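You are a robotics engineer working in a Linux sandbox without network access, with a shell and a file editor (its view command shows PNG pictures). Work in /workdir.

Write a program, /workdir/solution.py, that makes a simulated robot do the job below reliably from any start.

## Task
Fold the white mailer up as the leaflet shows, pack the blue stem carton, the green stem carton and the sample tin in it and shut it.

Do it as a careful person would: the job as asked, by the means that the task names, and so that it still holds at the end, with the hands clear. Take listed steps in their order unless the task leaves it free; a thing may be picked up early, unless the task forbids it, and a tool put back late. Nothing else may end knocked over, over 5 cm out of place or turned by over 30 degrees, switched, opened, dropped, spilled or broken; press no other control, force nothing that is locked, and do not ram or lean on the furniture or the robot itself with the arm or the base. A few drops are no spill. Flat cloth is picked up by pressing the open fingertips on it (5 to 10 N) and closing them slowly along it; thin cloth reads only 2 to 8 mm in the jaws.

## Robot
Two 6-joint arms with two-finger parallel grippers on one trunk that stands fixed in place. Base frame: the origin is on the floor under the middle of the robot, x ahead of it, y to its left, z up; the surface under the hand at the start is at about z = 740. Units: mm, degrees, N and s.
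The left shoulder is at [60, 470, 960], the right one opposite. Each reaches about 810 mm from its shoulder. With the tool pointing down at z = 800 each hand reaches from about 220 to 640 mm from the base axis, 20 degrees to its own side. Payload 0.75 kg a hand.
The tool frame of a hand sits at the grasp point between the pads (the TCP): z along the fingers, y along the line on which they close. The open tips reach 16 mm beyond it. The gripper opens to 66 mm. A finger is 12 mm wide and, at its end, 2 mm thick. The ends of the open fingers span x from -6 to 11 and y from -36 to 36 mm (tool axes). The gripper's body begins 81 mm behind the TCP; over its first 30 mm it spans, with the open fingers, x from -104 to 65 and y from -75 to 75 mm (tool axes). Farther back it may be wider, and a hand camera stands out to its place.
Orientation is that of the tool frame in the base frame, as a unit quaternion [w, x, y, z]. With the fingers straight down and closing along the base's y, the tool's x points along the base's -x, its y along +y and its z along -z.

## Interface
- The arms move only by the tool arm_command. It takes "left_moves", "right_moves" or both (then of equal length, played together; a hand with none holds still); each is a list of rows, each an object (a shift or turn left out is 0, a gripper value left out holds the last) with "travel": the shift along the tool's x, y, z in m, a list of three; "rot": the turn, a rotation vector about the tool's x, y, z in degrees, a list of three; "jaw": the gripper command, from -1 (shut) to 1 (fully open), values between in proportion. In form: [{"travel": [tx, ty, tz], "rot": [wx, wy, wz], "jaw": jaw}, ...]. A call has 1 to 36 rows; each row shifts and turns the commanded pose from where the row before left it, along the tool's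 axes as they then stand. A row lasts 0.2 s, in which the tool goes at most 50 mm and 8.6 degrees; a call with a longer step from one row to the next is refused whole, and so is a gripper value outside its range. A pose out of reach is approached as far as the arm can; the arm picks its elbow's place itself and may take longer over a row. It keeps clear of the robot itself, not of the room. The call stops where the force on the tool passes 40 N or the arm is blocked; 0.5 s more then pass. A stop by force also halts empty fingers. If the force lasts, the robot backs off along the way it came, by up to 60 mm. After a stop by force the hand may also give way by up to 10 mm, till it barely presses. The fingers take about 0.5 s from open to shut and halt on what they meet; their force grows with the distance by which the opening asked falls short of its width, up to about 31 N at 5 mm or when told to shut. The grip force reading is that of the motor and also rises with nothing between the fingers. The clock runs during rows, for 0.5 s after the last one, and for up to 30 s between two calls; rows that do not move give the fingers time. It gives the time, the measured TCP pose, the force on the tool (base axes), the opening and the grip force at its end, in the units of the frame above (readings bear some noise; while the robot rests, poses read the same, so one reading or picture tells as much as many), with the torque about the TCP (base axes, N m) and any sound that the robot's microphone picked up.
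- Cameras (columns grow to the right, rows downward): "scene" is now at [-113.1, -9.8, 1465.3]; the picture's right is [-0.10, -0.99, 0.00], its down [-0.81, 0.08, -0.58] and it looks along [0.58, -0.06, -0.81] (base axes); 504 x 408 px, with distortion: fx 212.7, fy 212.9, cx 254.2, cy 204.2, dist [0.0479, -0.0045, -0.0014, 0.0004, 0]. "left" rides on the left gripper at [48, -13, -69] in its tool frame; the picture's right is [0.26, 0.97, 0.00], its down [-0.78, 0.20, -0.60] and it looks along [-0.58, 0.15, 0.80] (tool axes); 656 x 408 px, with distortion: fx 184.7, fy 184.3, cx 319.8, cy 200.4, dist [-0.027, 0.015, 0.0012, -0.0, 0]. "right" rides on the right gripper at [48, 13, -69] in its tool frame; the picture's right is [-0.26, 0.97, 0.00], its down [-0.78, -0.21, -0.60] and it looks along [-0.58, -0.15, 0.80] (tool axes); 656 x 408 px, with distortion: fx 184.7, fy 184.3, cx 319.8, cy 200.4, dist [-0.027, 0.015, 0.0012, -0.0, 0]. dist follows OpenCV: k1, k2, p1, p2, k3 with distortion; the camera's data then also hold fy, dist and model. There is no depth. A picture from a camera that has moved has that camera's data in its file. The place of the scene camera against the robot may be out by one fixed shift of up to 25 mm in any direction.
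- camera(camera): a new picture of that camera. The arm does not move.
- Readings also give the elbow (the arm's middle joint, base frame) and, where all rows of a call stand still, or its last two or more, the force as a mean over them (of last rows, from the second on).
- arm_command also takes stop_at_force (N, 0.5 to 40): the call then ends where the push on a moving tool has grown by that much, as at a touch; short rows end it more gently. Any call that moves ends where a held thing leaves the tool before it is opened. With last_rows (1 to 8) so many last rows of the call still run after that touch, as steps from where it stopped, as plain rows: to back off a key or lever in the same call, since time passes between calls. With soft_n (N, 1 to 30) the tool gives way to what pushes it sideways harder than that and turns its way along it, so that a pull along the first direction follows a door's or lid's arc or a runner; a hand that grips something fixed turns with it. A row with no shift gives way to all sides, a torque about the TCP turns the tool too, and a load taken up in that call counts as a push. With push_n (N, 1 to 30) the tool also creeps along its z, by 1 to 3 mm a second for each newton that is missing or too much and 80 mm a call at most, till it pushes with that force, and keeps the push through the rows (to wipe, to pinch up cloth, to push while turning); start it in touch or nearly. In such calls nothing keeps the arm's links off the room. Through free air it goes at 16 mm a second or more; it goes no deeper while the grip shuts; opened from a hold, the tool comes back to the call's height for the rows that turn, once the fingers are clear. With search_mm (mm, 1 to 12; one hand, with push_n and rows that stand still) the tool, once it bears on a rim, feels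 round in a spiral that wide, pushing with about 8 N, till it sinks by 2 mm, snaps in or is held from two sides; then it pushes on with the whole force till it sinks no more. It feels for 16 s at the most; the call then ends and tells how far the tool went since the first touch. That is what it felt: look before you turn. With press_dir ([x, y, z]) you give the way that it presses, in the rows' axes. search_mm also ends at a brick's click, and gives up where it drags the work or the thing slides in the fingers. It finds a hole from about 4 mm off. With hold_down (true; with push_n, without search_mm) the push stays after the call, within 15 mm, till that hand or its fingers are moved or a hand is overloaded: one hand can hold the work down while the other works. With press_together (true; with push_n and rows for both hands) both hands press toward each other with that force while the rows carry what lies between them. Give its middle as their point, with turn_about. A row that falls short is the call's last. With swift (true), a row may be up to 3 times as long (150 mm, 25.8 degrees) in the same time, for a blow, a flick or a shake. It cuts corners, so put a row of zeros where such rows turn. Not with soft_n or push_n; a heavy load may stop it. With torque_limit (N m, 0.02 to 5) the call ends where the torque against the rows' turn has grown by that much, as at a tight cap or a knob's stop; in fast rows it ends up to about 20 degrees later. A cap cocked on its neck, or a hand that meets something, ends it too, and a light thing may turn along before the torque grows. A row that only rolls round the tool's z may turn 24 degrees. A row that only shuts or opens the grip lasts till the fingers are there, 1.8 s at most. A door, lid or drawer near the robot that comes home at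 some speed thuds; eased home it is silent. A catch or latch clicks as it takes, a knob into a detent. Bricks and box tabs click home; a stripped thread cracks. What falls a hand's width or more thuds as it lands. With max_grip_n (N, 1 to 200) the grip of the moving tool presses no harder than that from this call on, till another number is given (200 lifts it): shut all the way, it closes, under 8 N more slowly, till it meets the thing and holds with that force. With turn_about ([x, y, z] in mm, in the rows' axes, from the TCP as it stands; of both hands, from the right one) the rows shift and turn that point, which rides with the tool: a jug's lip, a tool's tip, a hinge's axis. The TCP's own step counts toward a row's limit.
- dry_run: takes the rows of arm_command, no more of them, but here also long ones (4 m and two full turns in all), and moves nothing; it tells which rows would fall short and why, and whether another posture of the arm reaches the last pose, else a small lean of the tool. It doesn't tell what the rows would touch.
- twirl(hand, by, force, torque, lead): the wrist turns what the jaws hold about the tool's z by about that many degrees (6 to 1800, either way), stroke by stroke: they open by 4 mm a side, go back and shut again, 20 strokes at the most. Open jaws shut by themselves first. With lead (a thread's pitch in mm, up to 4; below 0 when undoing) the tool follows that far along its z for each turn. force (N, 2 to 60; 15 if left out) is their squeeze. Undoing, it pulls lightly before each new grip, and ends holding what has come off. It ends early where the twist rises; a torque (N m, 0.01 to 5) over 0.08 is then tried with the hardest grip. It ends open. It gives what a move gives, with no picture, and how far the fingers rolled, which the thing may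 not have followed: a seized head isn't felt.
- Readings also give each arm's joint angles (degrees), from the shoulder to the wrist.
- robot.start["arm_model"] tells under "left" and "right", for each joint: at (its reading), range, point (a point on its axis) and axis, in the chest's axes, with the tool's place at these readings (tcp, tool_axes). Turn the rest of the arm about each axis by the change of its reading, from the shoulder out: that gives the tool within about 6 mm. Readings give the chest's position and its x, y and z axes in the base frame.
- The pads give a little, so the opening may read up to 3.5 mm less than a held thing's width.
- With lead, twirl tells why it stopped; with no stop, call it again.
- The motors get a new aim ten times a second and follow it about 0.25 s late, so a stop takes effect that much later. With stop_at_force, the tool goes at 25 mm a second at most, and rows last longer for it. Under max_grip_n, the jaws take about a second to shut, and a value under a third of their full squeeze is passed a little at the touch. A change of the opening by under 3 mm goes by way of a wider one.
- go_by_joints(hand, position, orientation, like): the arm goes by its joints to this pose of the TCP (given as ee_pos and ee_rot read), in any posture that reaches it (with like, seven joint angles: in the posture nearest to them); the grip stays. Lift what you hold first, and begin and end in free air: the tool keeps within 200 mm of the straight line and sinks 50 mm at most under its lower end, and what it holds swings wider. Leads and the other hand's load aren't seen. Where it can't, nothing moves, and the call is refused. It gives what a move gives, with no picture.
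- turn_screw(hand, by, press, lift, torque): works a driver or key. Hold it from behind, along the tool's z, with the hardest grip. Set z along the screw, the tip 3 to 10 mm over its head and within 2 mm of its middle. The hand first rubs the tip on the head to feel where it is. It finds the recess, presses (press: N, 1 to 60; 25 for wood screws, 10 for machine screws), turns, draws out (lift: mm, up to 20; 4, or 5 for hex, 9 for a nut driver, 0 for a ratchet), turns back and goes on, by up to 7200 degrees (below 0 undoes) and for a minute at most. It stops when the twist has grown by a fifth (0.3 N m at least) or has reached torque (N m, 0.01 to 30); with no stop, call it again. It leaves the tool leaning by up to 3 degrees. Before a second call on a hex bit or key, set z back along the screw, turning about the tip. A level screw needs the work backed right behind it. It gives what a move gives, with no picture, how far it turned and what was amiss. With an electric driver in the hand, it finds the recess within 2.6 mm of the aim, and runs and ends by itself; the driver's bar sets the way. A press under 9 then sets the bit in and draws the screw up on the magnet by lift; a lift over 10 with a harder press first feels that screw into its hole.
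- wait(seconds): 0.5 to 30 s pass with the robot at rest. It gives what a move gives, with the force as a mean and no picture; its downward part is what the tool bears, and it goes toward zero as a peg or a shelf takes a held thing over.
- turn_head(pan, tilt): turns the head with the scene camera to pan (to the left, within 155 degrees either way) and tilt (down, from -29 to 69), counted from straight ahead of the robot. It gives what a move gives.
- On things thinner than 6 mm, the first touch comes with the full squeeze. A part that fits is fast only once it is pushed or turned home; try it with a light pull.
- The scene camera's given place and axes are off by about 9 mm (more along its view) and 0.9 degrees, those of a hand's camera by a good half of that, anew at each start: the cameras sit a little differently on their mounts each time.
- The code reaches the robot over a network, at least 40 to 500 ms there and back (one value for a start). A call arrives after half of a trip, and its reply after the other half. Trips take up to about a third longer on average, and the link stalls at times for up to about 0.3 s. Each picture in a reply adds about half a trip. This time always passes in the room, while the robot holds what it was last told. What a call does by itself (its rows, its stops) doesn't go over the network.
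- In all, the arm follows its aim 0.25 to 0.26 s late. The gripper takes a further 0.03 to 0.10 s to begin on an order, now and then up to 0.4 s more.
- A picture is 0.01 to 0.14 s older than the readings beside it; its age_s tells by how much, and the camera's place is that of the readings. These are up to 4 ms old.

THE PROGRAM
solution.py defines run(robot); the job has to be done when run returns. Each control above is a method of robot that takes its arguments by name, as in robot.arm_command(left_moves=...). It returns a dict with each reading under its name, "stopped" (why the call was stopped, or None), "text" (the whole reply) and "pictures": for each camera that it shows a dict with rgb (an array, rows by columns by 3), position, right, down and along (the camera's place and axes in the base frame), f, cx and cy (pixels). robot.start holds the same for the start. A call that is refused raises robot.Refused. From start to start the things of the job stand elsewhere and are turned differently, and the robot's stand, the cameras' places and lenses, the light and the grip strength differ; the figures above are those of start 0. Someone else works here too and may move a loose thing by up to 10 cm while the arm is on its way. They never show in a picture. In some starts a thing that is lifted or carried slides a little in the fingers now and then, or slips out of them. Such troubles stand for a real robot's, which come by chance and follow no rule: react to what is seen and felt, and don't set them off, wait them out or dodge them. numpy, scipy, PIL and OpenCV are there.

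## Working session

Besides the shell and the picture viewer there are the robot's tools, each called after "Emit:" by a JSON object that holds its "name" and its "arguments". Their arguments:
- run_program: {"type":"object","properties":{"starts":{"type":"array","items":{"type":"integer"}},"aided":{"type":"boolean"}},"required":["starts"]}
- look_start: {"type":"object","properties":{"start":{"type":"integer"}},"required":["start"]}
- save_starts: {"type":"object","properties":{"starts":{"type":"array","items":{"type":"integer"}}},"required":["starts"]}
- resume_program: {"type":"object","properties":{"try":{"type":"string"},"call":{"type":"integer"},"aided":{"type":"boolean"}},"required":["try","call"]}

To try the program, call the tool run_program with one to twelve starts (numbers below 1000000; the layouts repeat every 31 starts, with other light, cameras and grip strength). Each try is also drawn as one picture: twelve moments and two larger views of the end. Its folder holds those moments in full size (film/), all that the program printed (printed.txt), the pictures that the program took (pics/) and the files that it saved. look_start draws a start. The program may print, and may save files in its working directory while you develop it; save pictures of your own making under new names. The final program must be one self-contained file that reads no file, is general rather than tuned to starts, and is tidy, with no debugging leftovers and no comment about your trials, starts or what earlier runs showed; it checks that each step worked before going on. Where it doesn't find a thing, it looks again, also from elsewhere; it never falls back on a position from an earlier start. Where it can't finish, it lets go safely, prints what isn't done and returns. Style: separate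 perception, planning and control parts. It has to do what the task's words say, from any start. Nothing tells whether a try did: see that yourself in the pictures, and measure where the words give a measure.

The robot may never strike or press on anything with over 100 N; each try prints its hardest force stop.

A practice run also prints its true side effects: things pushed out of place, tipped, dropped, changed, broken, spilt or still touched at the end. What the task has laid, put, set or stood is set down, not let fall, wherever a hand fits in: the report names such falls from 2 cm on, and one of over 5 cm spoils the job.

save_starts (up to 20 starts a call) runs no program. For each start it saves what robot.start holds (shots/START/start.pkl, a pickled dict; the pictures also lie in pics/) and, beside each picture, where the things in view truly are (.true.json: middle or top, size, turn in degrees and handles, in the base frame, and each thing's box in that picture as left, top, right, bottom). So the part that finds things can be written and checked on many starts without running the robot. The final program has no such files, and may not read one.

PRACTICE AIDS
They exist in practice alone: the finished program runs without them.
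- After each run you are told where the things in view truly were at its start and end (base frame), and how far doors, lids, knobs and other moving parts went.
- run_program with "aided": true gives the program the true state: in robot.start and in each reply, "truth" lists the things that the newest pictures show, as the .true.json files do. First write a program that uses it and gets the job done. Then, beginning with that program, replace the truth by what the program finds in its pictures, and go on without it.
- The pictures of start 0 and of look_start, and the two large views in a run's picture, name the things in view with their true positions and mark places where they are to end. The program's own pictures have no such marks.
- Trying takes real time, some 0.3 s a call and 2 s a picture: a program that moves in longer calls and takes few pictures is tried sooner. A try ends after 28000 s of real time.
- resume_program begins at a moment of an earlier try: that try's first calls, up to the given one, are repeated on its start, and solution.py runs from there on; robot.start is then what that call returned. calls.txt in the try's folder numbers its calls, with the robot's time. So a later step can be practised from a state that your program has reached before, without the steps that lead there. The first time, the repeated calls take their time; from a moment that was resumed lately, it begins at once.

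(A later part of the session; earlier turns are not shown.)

```bash
cd /workdir; ./o
```

```text
== /workdir/runs/055_start14
resumed 1051.20 1051.40 0.04
     left tip [-85.5  -0.6  64.9] goal [-84.3  -0.5  64.7] F [ 5.  9. 22.] w 0.00
r.f--lid -0; r.f--tuck 1; r.f+-lid 0; r.f+-tuck 1; r.r--lid 2| r.f--lid -0; r.f+-lid 0| r.f--lid 0; r.f+-lid 0|
10 {lid 11.0, back 91.2, Lwing 88.5, Rwing 87.6, tuck 76.9, yaw -92.0, tilt 1.0}
20 {lid 19.8, back 91.2, Lwing 88.5, Rwing 87.6, tuck 76.9, yaw -92.0, tilt 1.0}
30 {lid 30.0, back 91.2, Lwing 88.5, Rwing 87.6, tuck 76.8, yaw -92.0}
39 {lid 39.2, back 91.2, Lwing 88.5, Rwing 87.8, tuck 76.8, yaw -92.0}
49 {lid 49.4, back 91.2, Lwing 88.5, Rwing 88.1, tuck 76.7, yaw -92.0}
59 {lid 59.6, back ?, Lwing 88.5, Rwing 88.4, tuck 76.6, yaw -92.0}
68 {lid 69.5, back ?, Lwing 88.6, Rwing 88.6, tuck 76.6, yaw -92.0}
78 {lid 78.9, back ?, Lwing 88.8, Rwing 88.8, tuck 76.4, yaw -92.0}
483 look 0.96 @406,-6,-91.7 err 1,4,0 lid 46
     left tip [-85.9  -2.1  64.8] goal [-83.9  -0.5  64.7] F [ 1.  3. 22.] w 0.00
CHECKPOINT  055_start14 483
46 78 {lid 46.9, tuck 76.4, front 90.9, back 91.2, yaw -92.0} 
46 88 {lid 47.6, tuck 84.4, front 90.9, back 91.2, yaw -92.0} 
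50 104 {lid 51.4, tuck 103.2, front 90.9, back 91.2, yaw -92.0} 
52 114 {lid 46.3, tuck 115.0, front 90.9, back 91.2, yaw -92.0} 
58 114 {lid 45.9, tuck 117.8, front 90.9, back 91.2, yaw -92.0} 
63 112 {lid 46.3, tuck 115.5, front 90.9, back 91.2, yaw -92.0} 
67 109 {lid 51.2, tuck 112.2, front 90.9, back 91.2, yaw -92.0} r.f--tuck 0; r.f+-tuck 0; l.cam-r.rail 17
498 look 0.71 @406,-6,-91.0 err 1,3,1 lid 80?(TRUE 37) tuck 106?(TRUE 74)
     left tip [-86.   -2.3  64.7] goal [-84.1  -0.   64.7] F [ 0.  2. 22.] w 0.00
CHECKPOINT  055_start14 498
502 tuck/lid/back 96 76 ? e[0,-12,-3] | 92 85 ? e[1,-15,-7] @ 412.00 -9.00 -88.00 0
     right tip [  1.2 -54.2  52.1] goal [  0.  -39.2  58.8] F [ 1. -6. 17.] w 0.00
{lid 84.6, tuck 92.1, front 90.9, back ?, Lwing 88.8, Rwing 88.8}
508 look 0.70 @413,-5,-86.9 err 1,4,1 back 91?(TRUE 83) lid 106?(TRUE 72) tuck 90?(TRUE 97)
513 look 0.69 @412,-5,-86.4 err 1,3,1 back 88?(TRUE 83) lid 106?(TRUE 72) tuck 90?(TRUE 97)
19:33:08
```

```bash
cd /workdir && ls && wc -l src/*.py dev/*.py && cat solution.py && cat o && cat src/00_head.py src/10_card.py
```

```text
ck
dev
o
pics
runs
shots
solution.py
src
start0
summ.py
    89 src/00_head.py
    94 src/10_card.py
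   128 src/20_arm.py
   410 src/30_vision.py
   224 src/40_control.py
   181 src/50_plan.py
   117 src/60_job.py
    23 dev/cam0.py
    19 dev/dry.py
   159 dev/dv.py
    14 dev/force.py
    48 dev/h0.py
    11 dev/hist.py
    10 dev/lag.py
    38 dev/looks.py
    16 dev/mont.py
     5 dev/off.py
    75 dev/opt.py
    21 dev/rect.py
    21 dev/resync.py
     7 dev/servo.py
   139 dev/steps.py
    12 dev/t1.py
    12 dev/t10.py
     7 dev/t11.py
    15 dev/t12.py
    41 dev/t2.py
    14 dev/t3.py
    32 dev/t4.py
    51 dev/t5.py
    37 dev/t6.py
    23 dev/t7.py
    22 dev/t8.py
    10 dev/t9.py
    14 dev/tip.py
     9 dev/where.py
  2148 total
import sys; sys.path.insert(0,'/workdir/dev')
from steps import *
@main
def run(robot):
    w=begin(robot,('054_start14',465)); H=w.hands
    H.lean_on('left',H['left'].push-9*UP); tips(w,'left')
    lower_lid(w,'right'); tips(w,'left'); save(w)
    if w.mailer['lid']<35: return
    tuck_in(w,'right'); tips(w,'left'); save(w); press_lid(w,'right')
    w.withdraw('left',130); H.rest(5); w.look('right','scene')
#!/bin/bash
d=$(ls -d /workdir/runs/* | tail -1); n=$(basename $d | cut -d_ -f1); for d in /workdir/runs/${n}_*; do echo "== $d"; cat $d/out.txt; done; date +%T
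"""Fold the white mailer, pack two stem cartons and a tin in it, and shut it.

The file has five parts: models (the card and the arms), perception, control,
planning, and the job itself.  Lengths are in mm, angles in degrees, forces in N.
"""
import copy
import functools
import re

import cv2
import numpy as np
from scipy.ndimage import gaussian_filter, gaussian_filter1d, map_coordinates
from scipy.spatial import ConvexHull
from scipy.spatial.transform import Rotation

TABLE_Z = 740.0
STAND_X, STAND_Z = 200.0, 833.0  # the upper front edge of the robot's own stand
HANDS = ("left", "right")
OTHER = {"left": "right", "right": "left"}
X_AXIS, Y_AXIS, UP = np.eye(3)
RAD = np.pi / 180


class StepFailed(Exception):
    """A step of the job could not be done."""


def unit(v):
    v = np.asarray(v, float)
    return v / np.maximum(np.linalg.norm(v, axis=-1, keepdims=True), 1e-9)


def dot(a, b):
    return (a * b).sum(-1)


def turn(vector):
    """Rotation matrix of a rotation vector in degrees."""
    return cv2.Rodrigues(np.asarray(vector, float) * RAD)[0]


def turn_vector(matrix):
    return Rotation.from_matrix(matrix).as_rotvec() / RAD


def pose(position=(0, 0, 0), rotation=np.eye(3)):
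    result = np.eye(4)
    result[:3, :3], result[:3, 3] = rotation, position
    return result


def inverse(frame):
    return pose(-frame[:3, 3] @ frame[:3, :3], frame[:3, :3].T)


def apply(frame, points):
    return np.asarray(points, float) @ frame[:3, :3].T + frame[:3, 3]


def nudged(frame, step):
    """The frame shifted by step[:3] and turned in place by step[3:]."""
    return pose(frame[:3, 3] + step[:3], turn(step[3:]) @ frame[:3, :3])


def difference(frame, other):
    """The step that nudges `other` onto `frame`."""
    return np.r_[frame[:3, 3] - other[:3, 3], turn_vector(frame[:3, :3] @ other[:3, :3].T)]


def shifted(frame, shift):
    return pose(frame[:3, 3] + shift, frame[:3, :3])


def heading(angle):
    return np.array([np.cos(angle * RAD), np.sin(angle * RAD), 0.0])


def wrapped(angle, period=360.0):
    return (angle + period / 2) % period - period / 2


def cuboid(xs, ys, zs):
    return np.array([(x, y, z) for x in xs for y in ys for z in zs], float)


def filled(block, count):
    """Points on the lines between all corners of a block."""
    share = np.linspace(0, 1, count)[:, None, None, None]
    return np.unique((share * block[:, None] + (1 - share) * block[None]).reshape(-1, 3).round(3), axis=0)
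# ======================================================================
# Models: the mailer
# ======================================================================
# The mailer's frame lies in the middle of its floor: x to the right, y toward
# the lid, z up.  Outlines and creases are given on the flat blank.

HALF_THICK = 1.5
FLOOR_X, FLOOR_Y, WALL = 88.3, 54.0, 63.0
EAR_X, INNER_X, LID_X = 84.8, 81.6, 77.0
LID_LENGTH, TUCK_LENGTH, INNER_LENGTH = 105.3, 57.0, 61.8
CREASE_STRENGTH = 1.8  # N mm of torque for each mm of a crease
SIDE = {"left": -1, "right": 1}


class Panel:
    """A rigid panel that turns about its crease with its parent; 90 is folded."""

    def __init__(self, parent, pivot, axis, outline):
        self.parent = parent
        self.pivot, self.axis = np.r_[pivot, 0.0], np.r_[axis, 0.0]
        outline = np.array(outline, float)
        anticlockwise = cv2.contourArea(outline.astype(np.float32), True) > 0
        self.outline = outline if anticlockwise else outline[::-1]
        hull = cv2.convexHull(self.outline.astype(np.float32))[:, 0].astype(float)
        self.normals = unit(np.roll(hull, -1, 0) - hull)[:, ::-1] * (1, -1)
        self.offsets = (self.normals * hull).sum(1)

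    def outside_by(self, points):
        return (points[..., :2] @ self.normals.T - self.offsets).max(-1)


def build_panels():
    def both_halves(half):
        return half + [(-x, y) for x, y in reversed(half)]

    lid_y = FLOOR_Y + WALL
    tuck_y = lid_y + LID_LENGTH
    panels = {
        "floor": Panel(None, (0, 0), (0, 0), both_halves([(FLOOR_X, -FLOOR_Y), (FLOOR_X, FLOOR_Y)])),
        "front": Panel("floor", (0, -FLOOR_Y), (-1, 0), both_halves(
            [(3.5, -107), (8.5, -111), (10.5, -117), (EAR_X, -117), (EAR_X, -FLOOR_Y)])),
        "back": Panel("floor", (0, FLOOR_Y), (1, 0), both_halves([(EAR_X, FLOOR_Y), (EAR_X, lid_y)])),
        "lid": Panel("back", (0, lid_y), (1, 0), both_halves([(LID_X, lid_y), (LID_X, tuck_y)])),
        "tuck": Panel("lid", (0, tuck_y), (1, 0), both_halves(
            [(73, tuck_y), (72.3, 262), (65.6, 273.6), (55, 279.2)])),
    }
    ear = [(EAR_X, 57.2), (131, 57.2), (135.1, 61), (135.1, 99.2), (110, 113.7), (EAR_X, 115.3)]
    wing = [(LID_X, 119), (88, 121.7), (100, 127.9), (111, 137.1), (122, 150.3), (131.2, 164),
            (131.2, 196.8), (LID_X, 215.4)]
    strips = [("outer", "floor", FLOOR_X, 55.6, 151.5, 55.6), ("top", "outer", 151.5, 51.8, 158.2, 51.6),
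              ("inner", "top", 158.2, 51.6, 220.0, 48.7)]
    for side, sign in SIDE.items():
        axis = (0, -sign)
        for wall, way in (("front", -1), ("back", 1)):
            panels[f"{side} {wall} ear"] = Panel(wall, (sign * EAR_X, 0), axis, np.multiply(ear, (sign, way)))
        panels[f"{side} wing"] = Panel("lid", (sign * LID_X, 0), axis, np.multiply(wing, (sign, 1)))
        for name, parent, x0, y0, x1, y1 in strips:
            outline = np.multiply([(x0, -y0), (x1, -y1), (x1, y1), (x0, y0)], (sign, 1))
            parent = parent if parent == "floor" else f"{side} {parent}"
            panels[f"{side} {name}"] = Panel(parent, (sign * x0, 0), axis, outline)
    return panels


PANELS = build_panels()
SLOTS = [np.array([(-2.3, -11.2), (-2.3, 11.2), (2.3, 11.2), (2.3, -11.2)]) + (x, y)
         for x in (-81.9, 81.9) for y in (-28.4, 28.4)]
PLACE = ("x", "y", "z", "roll", "pitch", "yaw")
CREASES = tuple(PANELS)[1:]
FREEDOMS = PLACE + CREASES


class Mailer(dict):
    """Where the mailer lies and how far each of its creases is folded."""

    def __init__(self, values=()):
        super().__init__(dict.fromkeys(FREEDOMS, 0.0), z=TABLE_Z + HALF_THICK)
        self.update(values)

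    def changed(self, values):
        return Mailer({**self, **values})

    @property
    def frame(self):
        rotation = turn((self["roll"], self["pitch"], 0)) @ turn(UP * self["yaw"])
        return pose((self["x"], self["y"], self["z"]), rotation)

    def panel_frames(self):
        """For each panel, the map from the flat blank to the world."""
        frames = {"floor": self.frame}
        for name in CREASES:
            panel = PANELS[name]
            rotation = turn(panel.axis * self[name])
            frames[name] = frames[panel.parent] @ pose(panel.pivot - rotation @ panel.pivot, rotation)
        return frames
```

```bash
cd /workdir && cat src/40_control.py src/50_plan.py
```

```text
# ======================================================================
# Control: soft arms that follow paths of the true fingertips
# ======================================================================

JOINT_STIFFNESS = np.array([4.0, 4.6, 4.0, 0.8, 1.5, 0.5])  # N m per degree
FINEST_STEP = np.array([0.06, 0.1, 0.15, 0.3, 0.25, 0.5])  # degrees
TRIM_RANGE = np.array([10.0, 20.0, 5.0, 2.0, 2.0, 2.0])  # degrees of travel over which a trim fades
FINEST_JAW_STEP = 3.2
ROWS_PER_CALL = 36
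FAST, STEADY, SLOW = 36.0, 12.0, 5.0  # mm per row


def reported_tool(reply, hand):
    w, x, y, z = reply[f"{hand}_ee_rot"]
    return pose(reply[f"{hand}_ee_pos"], Rotation.from_quat((x, y, z, w)).as_matrix())


def jaw_command(opening):
    return float(np.clip(2 * opening / FULL_OPENING - 1, -1, 1))


class Arm:
    """One arm's readings and commands; it aims ahead of the sag and friction of its joints."""

    def __init__(self, hand, start):
        self.name = hand
        shoulder = np.add(start["chest position"], start["arm_model"][hand]["point"][1])
        mount = inverse(reported_tool(start, hand) @ TOOL_TO_TIP) @ reported_camera(start["pictures"][hand])
        self.model = ArmModel(shoulder, mount)
        self.mirror = np.sign(start["arm_model"][hand]["axis"][0][2])
        # How far each joint rests beyond its aim after it went down (first row) or up.
        self.lag_table = np.array([(0.18, 0.0, 0.55, 0.4, 0.45, 0.3), (-0.18, 0.5, -0.3, -0.2, -0.15, -0.3)])
        self.lag_samples = []
        self.read(start)
        self.restart()

    def read(self, reply):
        waist, shoulder, _, elbow, roll, pitch, twist = reply[f"{self.name}_joint angles"]
        joints = np.array([waist * self.mirror, shoulder, elbow - 90, roll * self.mirror, pitch, twist * self.mirror])
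        hand, jacobian = self.model.jacobian(joints, 0 * self.model.errors)
        miss = difference(reported_tool(reply, self.name) @ TOOL_TO_TIP, hand)
        self.joints = joints + np.linalg.solve(jacobian.T @ jacobian + 4 * np.eye(6), jacobian.T @ miss)
        self.opening = reply[f"{self.name}_grip_width"]

    def restart(self):
        """Take the measured pose as the commanded one, as the robot does after a stop."""
        self.aim, self.goal = self.joints.copy(), self.joints.copy()
        self.way, self.push, self.trim = np.zeros(6), np.zeros(3), np.zeros((2, 6))

    @property
    def pose(self):
        return self.model.hand(self.joints)

    @property
    def goal_pose(self):
        return self.model.hand(self.goal)

    def lifting_lag(self, joints):
        return np.array([0, 0.25 * self.model.weight_torques(joints)[1], 0, 0, 0, 0])

    def learn_lag(self):
        """Refine the lag table after a move through free air."""
        lag = self.joints - self.aim - self.lifting_lag(self.joints) * (self.way < 0)
        self.lag_samples = self.lag_samples or [self.lag_table.copy()] * 2
        self.lag_samples.append(np.where([self.way < -0.99, self.way > 0.99], lag, np.nan))
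        middle = np.nanmedian(self.lag_samples, 0)
        self.lag_table = np.nanmean(np.clip(self.lag_samples, middle - 0.5, middle + 0.5), 0)

    def correction(self):
        """The command row that takes out what the last move through free air has missed."""
        wanted = self.goal
        jacobian = self.model.jacobian(wanted)[1] * np.repeat((1.0, 0.5), 3)[:, None]
        miss = np.linalg.solve(jacobian.T @ jacobian + 2 * np.eye(6), jacobian.T @ jacobian @ (self.joints - wanted))
        self.trim += np.where([self.way < -0.99, self.way > 0.99], miss, 0)
        self.goal = np.where(np.abs(miss) > FINEST_STEP, wanted + miss, wanted)
        return self.row_to(self.aim_for(wanted, self.push))

    def aim_for(self, joints, push):
        """The aim that brings the arm to these joints while it pushes with a force."""
        self.way = np.clip(self.way + (joints - self.goal) / 0.08, -1, 1)
        self.trim *= np.exp(-np.abs(joints - self.goal) / TRIM_RANGE)
        down, up = self.lag_table + self.trim + (self.lifting_lag(joints), np.zeros(6))
        lag = (up + down) / 2 + self.way * (up - down) / 2
        torques = self.model.jacobian(joints)[1][:3].T @ push / RAD / 1000
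        self.goal, self.push = joints, push
        return np.clip(joints - lag + torques / JOINT_STIFFNESS, *JOINT_RANGE.T)

    def rows_needed(self, aim):
        step = difference(self.model.tool_as_read(aim), self.model.tool_as_read(self.aim))
        return int(max(np.linalg.norm(step[:3]) / 46, np.linalg.norm(step[3:]) / 8)) + 1

    def row_to(self, aim):
        """A command row, with the aim that it ends at."""
        step = inverse(self.model.tool_as_read(self.aim)) @ self.model.tool_as_read(aim)
        self.aim = aim
        return {"travel": (step[:3, 3] / 1000).tolist(), "rot": turn_vector(step[:3, :3]).tolist()}, aim

    def still_row(self, **orders):
        return orders, self.aim


class Hands:
    """Moves one hand or both along straight lines between poses."""

    def __init__(self, robot):
        self.robot = robot
        self.arms = {hand: Arm(hand, robot.start) for hand in HANDS}
        self.heard = []

    def __getitem__(self, hand):
        return self.arms[hand]

    def take(self, reply):
        for arm in self.arms.values():
            arm.read(reply)
        return reply

    def send(self, rows, **options):
        """Play rows for one hand or both.  Card that slides out of the jaws is no reason to give up."""
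        done, count = 0, len(next(iter(rows.values())))
        while done < count:
            moves = {f"{hand}_moves": [row for row, _ in part[done:done + ROWS_PER_CALL]] for hand, part in rows.items()}
            stopped = self.take(self.robot.arm_command(**moves, **options))["stopped"]
            if not stopped:
                done += ROWS_PER_CALL
            elif "held thing" in stopped:
                done += int(re.search(r"row (\d+)", stopped)[1])
                aims = {hand: part[done - 1][1] for hand, part in rows.items()}
                aims.update({hand: self[hand].aim for hand in HANDS if hand not in rows})
                for _ in range(3):
                    if all(self.aim_at(hand, aim) for hand, aim in aims.items()):
                        break
            else:
                for arm in self.arms.values():
                    arm.restart()
                raise StepFailed("a hand met more force than it may")
        return True

    def aim_at(self, hand, aim):
        """An absolute command, which makes the commanded pose known."""
        arm = self[hand]
        tool = arm.model.tool_as_read(aim)
        x, y, z, w = Rotation.from_matrix(tool[:3, :3]).as_quat().tolist()
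        waist, shoulder, elbow, roll, pitch, twist = (aim * (arm.mirror, 1, 1, arm.mirror, 1, arm.mirror)).tolist()
        return not self.take(self.robot.go_by_joints(hand=hand, position=tool[:3, 3].tolist(), orientation=[w, x, y, z],
                                                     like=[waist, shoulder, 0, elbow + 90, roll, pitch, twist]))["stopped"]

    def play(self, joint_paths, pushes=None, opening=None, **options):
        """Lead the hands through their lists of joints, with one opening or with one for each step."""
        rows = {hand: [] for hand in joint_paths}
        steps = list(zip(*joint_paths.values()))
        openings, ordered = np.broadcast_to(np.array(opening, float), len(steps)), np.inf
        for index, together in enumerate(steps):
            push = np.zeros(3) if pushes is None else pushes[index]
            aims = {hand: self[hand].aim_for(joints, push) for hand, joints in zip(rows, together)}
            count = max(self[hand].rows_needed(aim) for hand, aim in aims.items())
            for hand, aim in aims.items():
                rows[hand] += map(self[hand].row_to, np.linspace(self[hand].aim, aim, count + 1)[1:])
            if abs(openings[index] - ordered) > FINEST_JAW_STEP:
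                ordered = openings[index]
                for hand in rows:
                    rows[hand][-count][0]["jaw"] = jaw_command(ordered)
        return self.send(rows, **options)

    def follow(self, paths, pace=STEADY, push=(0, 0, 0), opening=None, **options):
        """Lead the hands through their lists of poses; push and opening are given once or for each pose."""
        joint_paths = {hand: [self[hand].goal] for hand in paths}
        waypoints = list(zip(*paths.values()))
        first = self[next(iter(paths))]
        pushes, arrivals = [first.push], [0]
        for targets, force in zip(waypoints, np.broadcast_to(push, (len(waypoints), 3))):
            starts = [self[hand].model.hand(joint_paths[hand][-1]) for hand in paths]
            steps = [difference(target, start) for target, start in zip(targets, starts)]
            count = int(max(max(np.linalg.norm(step[:3]) / pace, np.linalg.norm(step[3:]) / 4.5) for step in steps)) + 1
            pushes += [pushes[-1] + (force - pushes[-1]) * min(1, index / min(count, 3)) for index in range(1, count + 1)]
            arrivals.append(arrivals[-1] + count)
            for hand, start, step in zip(paths, starts, steps):
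                for index in range(1, count + 1):
                    joints = self[hand].model.solve(nudged(start, step * index / count), joint_paths[hand][-1])
                    if joints is None or ArmModel.margin(joints) < -1:
                        raise StepFailed(f"the {hand} hand cannot reach that far")
                    joint_paths[hand].append(joints)
        if np.ndim(opening):
            opening = np.interp(np.arange(1, len(pushes)), arrivals, np.r_[first.opening, opening])
        return self.play({hand: path[1:] for hand, path in joint_paths.items()}, pushes[1:], opening, **options)

    def move(self, hand, *poses, **options):
        return self.follow({hand: poses}, **options)

    def swing(self, hand, route, opening=None):
        """Go through free air by way of the given postures."""
        self.play({hand: self[hand].model.joint_path(route, 28.0, 5.5)[1:] + [route[-1]] * 2}, opening=opening)
        self[hand].learn_lag()

    def settle(self, hand, tolerance=1.0, tries=3):
        """Correct a hand in free air until its fingertips are where they were sent."""
        arm = self[hand]
        for _ in range(tries):
            if np.linalg.norm(difference(arm.pose, arm.goal_pose)[:3]) > tolerance:
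                self.send({hand: [arm.correction(), arm.still_row()]})

    def lean_on(self, hand, force):
        """Press with a steady force where the hand stands.  At rest the joints' friction fades."""
        arm = self[hand]
        arm.way, arm.trim = 0 * arm.way, 0 * arm.trim
        self.play({hand: [arm.goal] * 5}, np.linspace(arm.push, force, 4)[[1, 2, 3, 3, 3]])

    def restart_at(self, hand, target):
        arm = self[hand]
        joints = arm.model.posture(target)
        way = np.sign(joints - arm.joints)
        self.aim_at(hand, joints)
        arm.restart()
        arm.aim, arm.way = joints, way

    def rest(self, seconds=0.5):
        return self.take(self.robot.wait(seconds=seconds))

    def grip(self, hand, opening, **options):
        return self.send({hand: [self[hand].still_row(jaw=jaw_command(opening)), self[hand].still_row()]}, **options)

    def close_gently(self, hand, opening):
        openings = np.linspace(self[hand].opening, opening, max(2, int(abs(self[hand].opening - opening) / 3.5) + 1))
        return self.send({hand: [self[hand].still_row(jaw=jaw_command(value), travel=[0, 0, 1e-6]) for value in openings[1:]]})
# ======================================================================
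# Planning
# ======================================================================


def attitude(along, camera_side):
    """The hand's rotation with the fingers along one direction and its camera toward another."""
    z = unit(along)
    y = unit(np.cross(z, camera_side))
    return np.c_[np.cross(y, z), y, z]


def parking_pose(hand):
    return pose((330, -SIDE[hand] * 400, TABLE_Z + 240), attitude(-UP, -X_AXIS))


def survey_poses(model, mailer, count=9):
    """Poses from which a hand's camera sees the flat blank, chosen to reveal the arm's errors."""
    middle = apply(mailer.frame, (0, 40, 0))
    outward = unit((middle - model.shoulder) * (1, 1, 0))
    sideways = np.cross(UP, outward)
    random = np.random.default_rng(0)
    options = []
    for _ in range(3000):
        lean, sway, twist, ahead, aside, height = random.uniform((-.4, -.8, -170, -130, -130, 70),
                                                                 (1.1, .8, 170, 100, 130, 160))
        rotation = attitude(lean * outward + sway * sideways - UP, -outward) @ turn(UP * twist)
        target = pose(middle + ahead * outward + aside * sideways + height * UP, rotation)
        camera = target @ model.camera_mount
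        sight = camera[:3, :3] @ unit((0, -0.25, 1))
        if sight[2] > -0.7 or sight @ unit(middle - camera[:3, 3]) < 0.93:
            continue
        joints = model.posture(target)
        if joints is not None and model.margin(joints) > 8 and joints[4] > 20 and (target[0, 3] > 340 or height > 130):
            effects = [difference(model.camera(joints, errors), camera)
                       for errors in model.errors + np.diag(ArmModel.ERROR_SPREAD) * 0.1]
            options.append((target, joints, np.array(effects) * 10 / np.repeat((0.5, 0.15), 3)))
        if len(options) == 80:
            break
    information, chosen = np.eye(len(ArmModel.ERROR_SPREAD)), []
    for _ in range(min(count, len(options))):
        gains = [np.linalg.slogdet(information + effects @ effects.T)[1] for _, _, effects in options]
        chosen.append(options.pop(int(np.argmax(gains))))
        information = information + chosen[-1][2] @ chosen[-1][2].T
    return [target for target, joints, _ in sorted(chosen, key=lambda option: option[1][5])]


def for_hand(hand, frame):
    """A pose in the mailer's frame that was laid out for the right hand, for either hand."""
    return frame if hand == "right" else np.diag((-1.0, 1, 1, 1)) @ frame @ np.diag((1.0, -1, 1, 1))


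def stance(hand, along, camera_side):
    """A hand's rotation in the mailer's frame, given as for the right hand."""
    return for_hand(hand, pose(rotation=attitude(along, camera_side)))[:3, :3]


@functools.cache
def finger_points(opening):
    """Points along the edges of both fingers, in the hand's frame."""
    return np.concatenate([filled(block, 20) for block in finger_blocks(opening)])


def touching(mailer, name, spot, rotation, face=-1, opening=0.0):
    """The hand's pose with the shut fingers, or one open one, against a panel's outer (-1) or inner face."""
    panel_frame = mailer.panel_frames()[name]
    rotation, normal = mailer.frame[:3, :3] @ rotation, panel_frame[:3, 2] * face
    hand = fingertip_at(apply(panel_frame, (*spot, 0)), rotation, opening, normal)
    points = finger_points(opening)
    points = apply(inverse(panel_frame) @ hand, points[points[:, 1] * (rotation[:, 1] @ normal) * opening >= 0])
    depth = (-face * points[PANELS[name].outside_by(points) < 0, 2]).max()
    return shifted(hand, normal * (depth + HALF_THICK))


def folding_force(mailer, crease, name, spot):
    """The force at a spot of a panel that bends a crease on."""
    frames, hinge = mailer.panel_frames(), PANELS[crease]
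    way = np.cross(frames[crease][:3, :3] @ hinge.axis, apply(frames[name], (*spot, 0)) - apply(frames[crease], hinge.pivot))
    return way / (way @ way) * CREASE_STRENGTH * np.ptp(hinge.outline @ hinge.axis[:2])


def angles_between(first, last, step=5.0):
    return np.linspace(first, last, int(abs(last - first) / step) + 2)


def edge_path(mailer, name, spot, rotation, angles, press, opening):
    """Poses in which the pad of the outer finger carries a panel's free edge along its arc."""
    outward = np.cross(UP, PANELS[name].axis)
    corner = np.array([-4.9 * np.clip(30 * rotation[2, 0], -1, 1), np.sign(rotation[:, 1] @ outward) * opening / 2, 0])
    rotation = mailer.frame[:3, :3] @ rotation
    edge = np.r_[spot, -HALF_THICK]
    corner[2] = np.clip(apply(mailer.panel_frames()[name], edge)[2] - TABLE_Z, 0, 12) / rotation[2, 2]
    frames = [mailer.changed({name: angle}).panel_frames()[name] for angle in angles]
    return [pose(apply(frame, edge - press * outward) - rotation @ corner, rotation) for frame in frames]


def fingertip_at(point, rotation, opening, toward):
    """The hand's pose that puts the inner edge of the fingertip lying toward a direction at a point."""
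    return pose(point - rotation[:, 1] * np.sign(rotation[:, 1] @ toward) * opening / 2, rotation)


def leaning(hand, tilt, toward=0.0, camera=180.0):
    """A hand's rotation in the mailer's frame; headings are given as for the right hand."""
    rotation = turn(np.cross(UP, heading(toward)) * tilt) @ attitude(-UP, heading(camera))
    return for_hand(hand, pose(rotation=rotation))[:3, :3]


def pressing(mailer, hand, spot, rotation, opening):
    """The hand's pose with its fingertips on the flat card; the spot is given as for the right hand."""
    lowest = (finger_points(opening) @ rotation[2]).min()
    return mailer.frame @ pose((SIDE[hand] * spot[0], spot[1], HALF_THICK - lowest), rotation)


def rolling(mailer, hand, outer, hem):
    """Pose and opening with one fingertip on the inner wall and the other behind the outer wall."""
    state = mailer.changed({f"{hand} outer": outer, f"{hand} top": hem / 2, f"{hand} inner": hem / 2})
    frame = inverse(mailer.frame) @ state.panel_frames()[f"{hand} inner"]
    tip = apply(frame, (SIDE[hand] * 204, -7, -HALF_THICK - np.interp(hem, (0, 90), (2, 1))))
    tilt = np.interp(hem, (100, 170), (22, 0))
    opening = FULL_OPENING if hem < 90 else min(FULL_OPENING, (FLOOR_X + HALF_THICK - abs(tip[0])) / np.cos(tilt * RAD))
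    return mailer.frame @ fingertip_at(tip, turn(X_AXIS * 11) @ leaning(hand, tilt, 0, np.interp(outer, (45, 90), (65, 90))), opening, -SIDE[hand] * X_AXIS), opening


@functools.cache
def panel_points(name):
    panel = PANELS[name]
    low, high = panel.outline.min(0) + 3, panel.outline.max(0)
    grid = cuboid(np.arange(low[0], high[0], 8), np.arange(low[1], high[1], 8), [0])
    return np.r_[grid[panel.outside_by(grid) < 0], outline_samples(panel.outline, 5)[0]]


@functools.cache
def hand_shape(opening):
    """Corners of a hand's blocks, their bounding planes, and where each block's planes begin."""
    blocks = finger_blocks(opening) + HAND_BODY
    planes = [np.unique(ConvexHull(block).equations.round(5), axis=0) for block in blocks]
    return (np.concatenate([filled(block, 3) for block in blocks]), np.concatenate(planes),
            np.cumsum([0] + [len(part) for part in planes[:-1]]))


class Surroundings:
    """What one hand has to keep clear of on its way: the mailer, the things, the other arm, table and stand."""

    def __init__(self, arm, other, mailer, things):
        self.arm = arm
        card = [apply(frame, panel_points(name)) for name, frame in mailer.panel_frames().items()]
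        blocks = other.model.blocks(other.joints, other.opening) + list(things)
        self.points = np.concatenate(card + [filled(block, 4) for block in blocks])

    def clearance(self, joints, opening):
        corners, planes, starts = hand_shape(round(opening))
        hand, pivots, _ = self.arm.model.chain(joints)
        gaps = np.maximum.reduceat(planes[:, :3] @ apply(inverse(hand), self.points).T + planes[:, 3:], starts)
        x, _, z = apply(hand, corners).T
        forearm, offsets = pivots[4] - pivots[2], self.points - pivots[2]
        offsets -= np.outer(np.clip(offsets @ forearm / (forearm @ forearm), 0, 1), forearm)
        return min(gaps.min(), z.min() - TABLE_Z, np.maximum(x - STAND_X, z - STAND_Z).min(),
                   np.linalg.norm(offsets, axis=1).min() - 40)

    def shortfall(self, route, opening):
        """By how much a route through the given postures comes too close; next to its ends it may come closer."""
        path = self.arm.model.joint_path(route, 12.0, 3.0)
        gaps = np.array([self.clearance(joints, opening) for joints in path])
        steps = np.arange(len(path))
        return (np.minimum(np.minimum(gaps[0] + steps, gaps[-1] + steps[::-1]) - 3, 25) - gaps).max()

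    def route(self, target, opening, detours):
        """Postures that lead to a pose: straight, or by the first detour that keeps clear."""
        model, best = self.arm.model, None
        for detour in [[]] + detours:
            route = [self.arm.goal] + [model.posture(place) for place in detour + [target]]
            if all(joints is not None for joints in route):
                shortfall = self.shortfall(route, opening)
                if best is None or shortfall < best[0]:
                    best = shortfall, route
                if shortfall <= 0:
                    break
        if best is None:
            raise StepFailed(f"the {self.arm.name} hand cannot reach that far")
        if best[0] > 0: print('   !! route short', self.arm.name, best[0], len(best[1]))
        return best[1]
```

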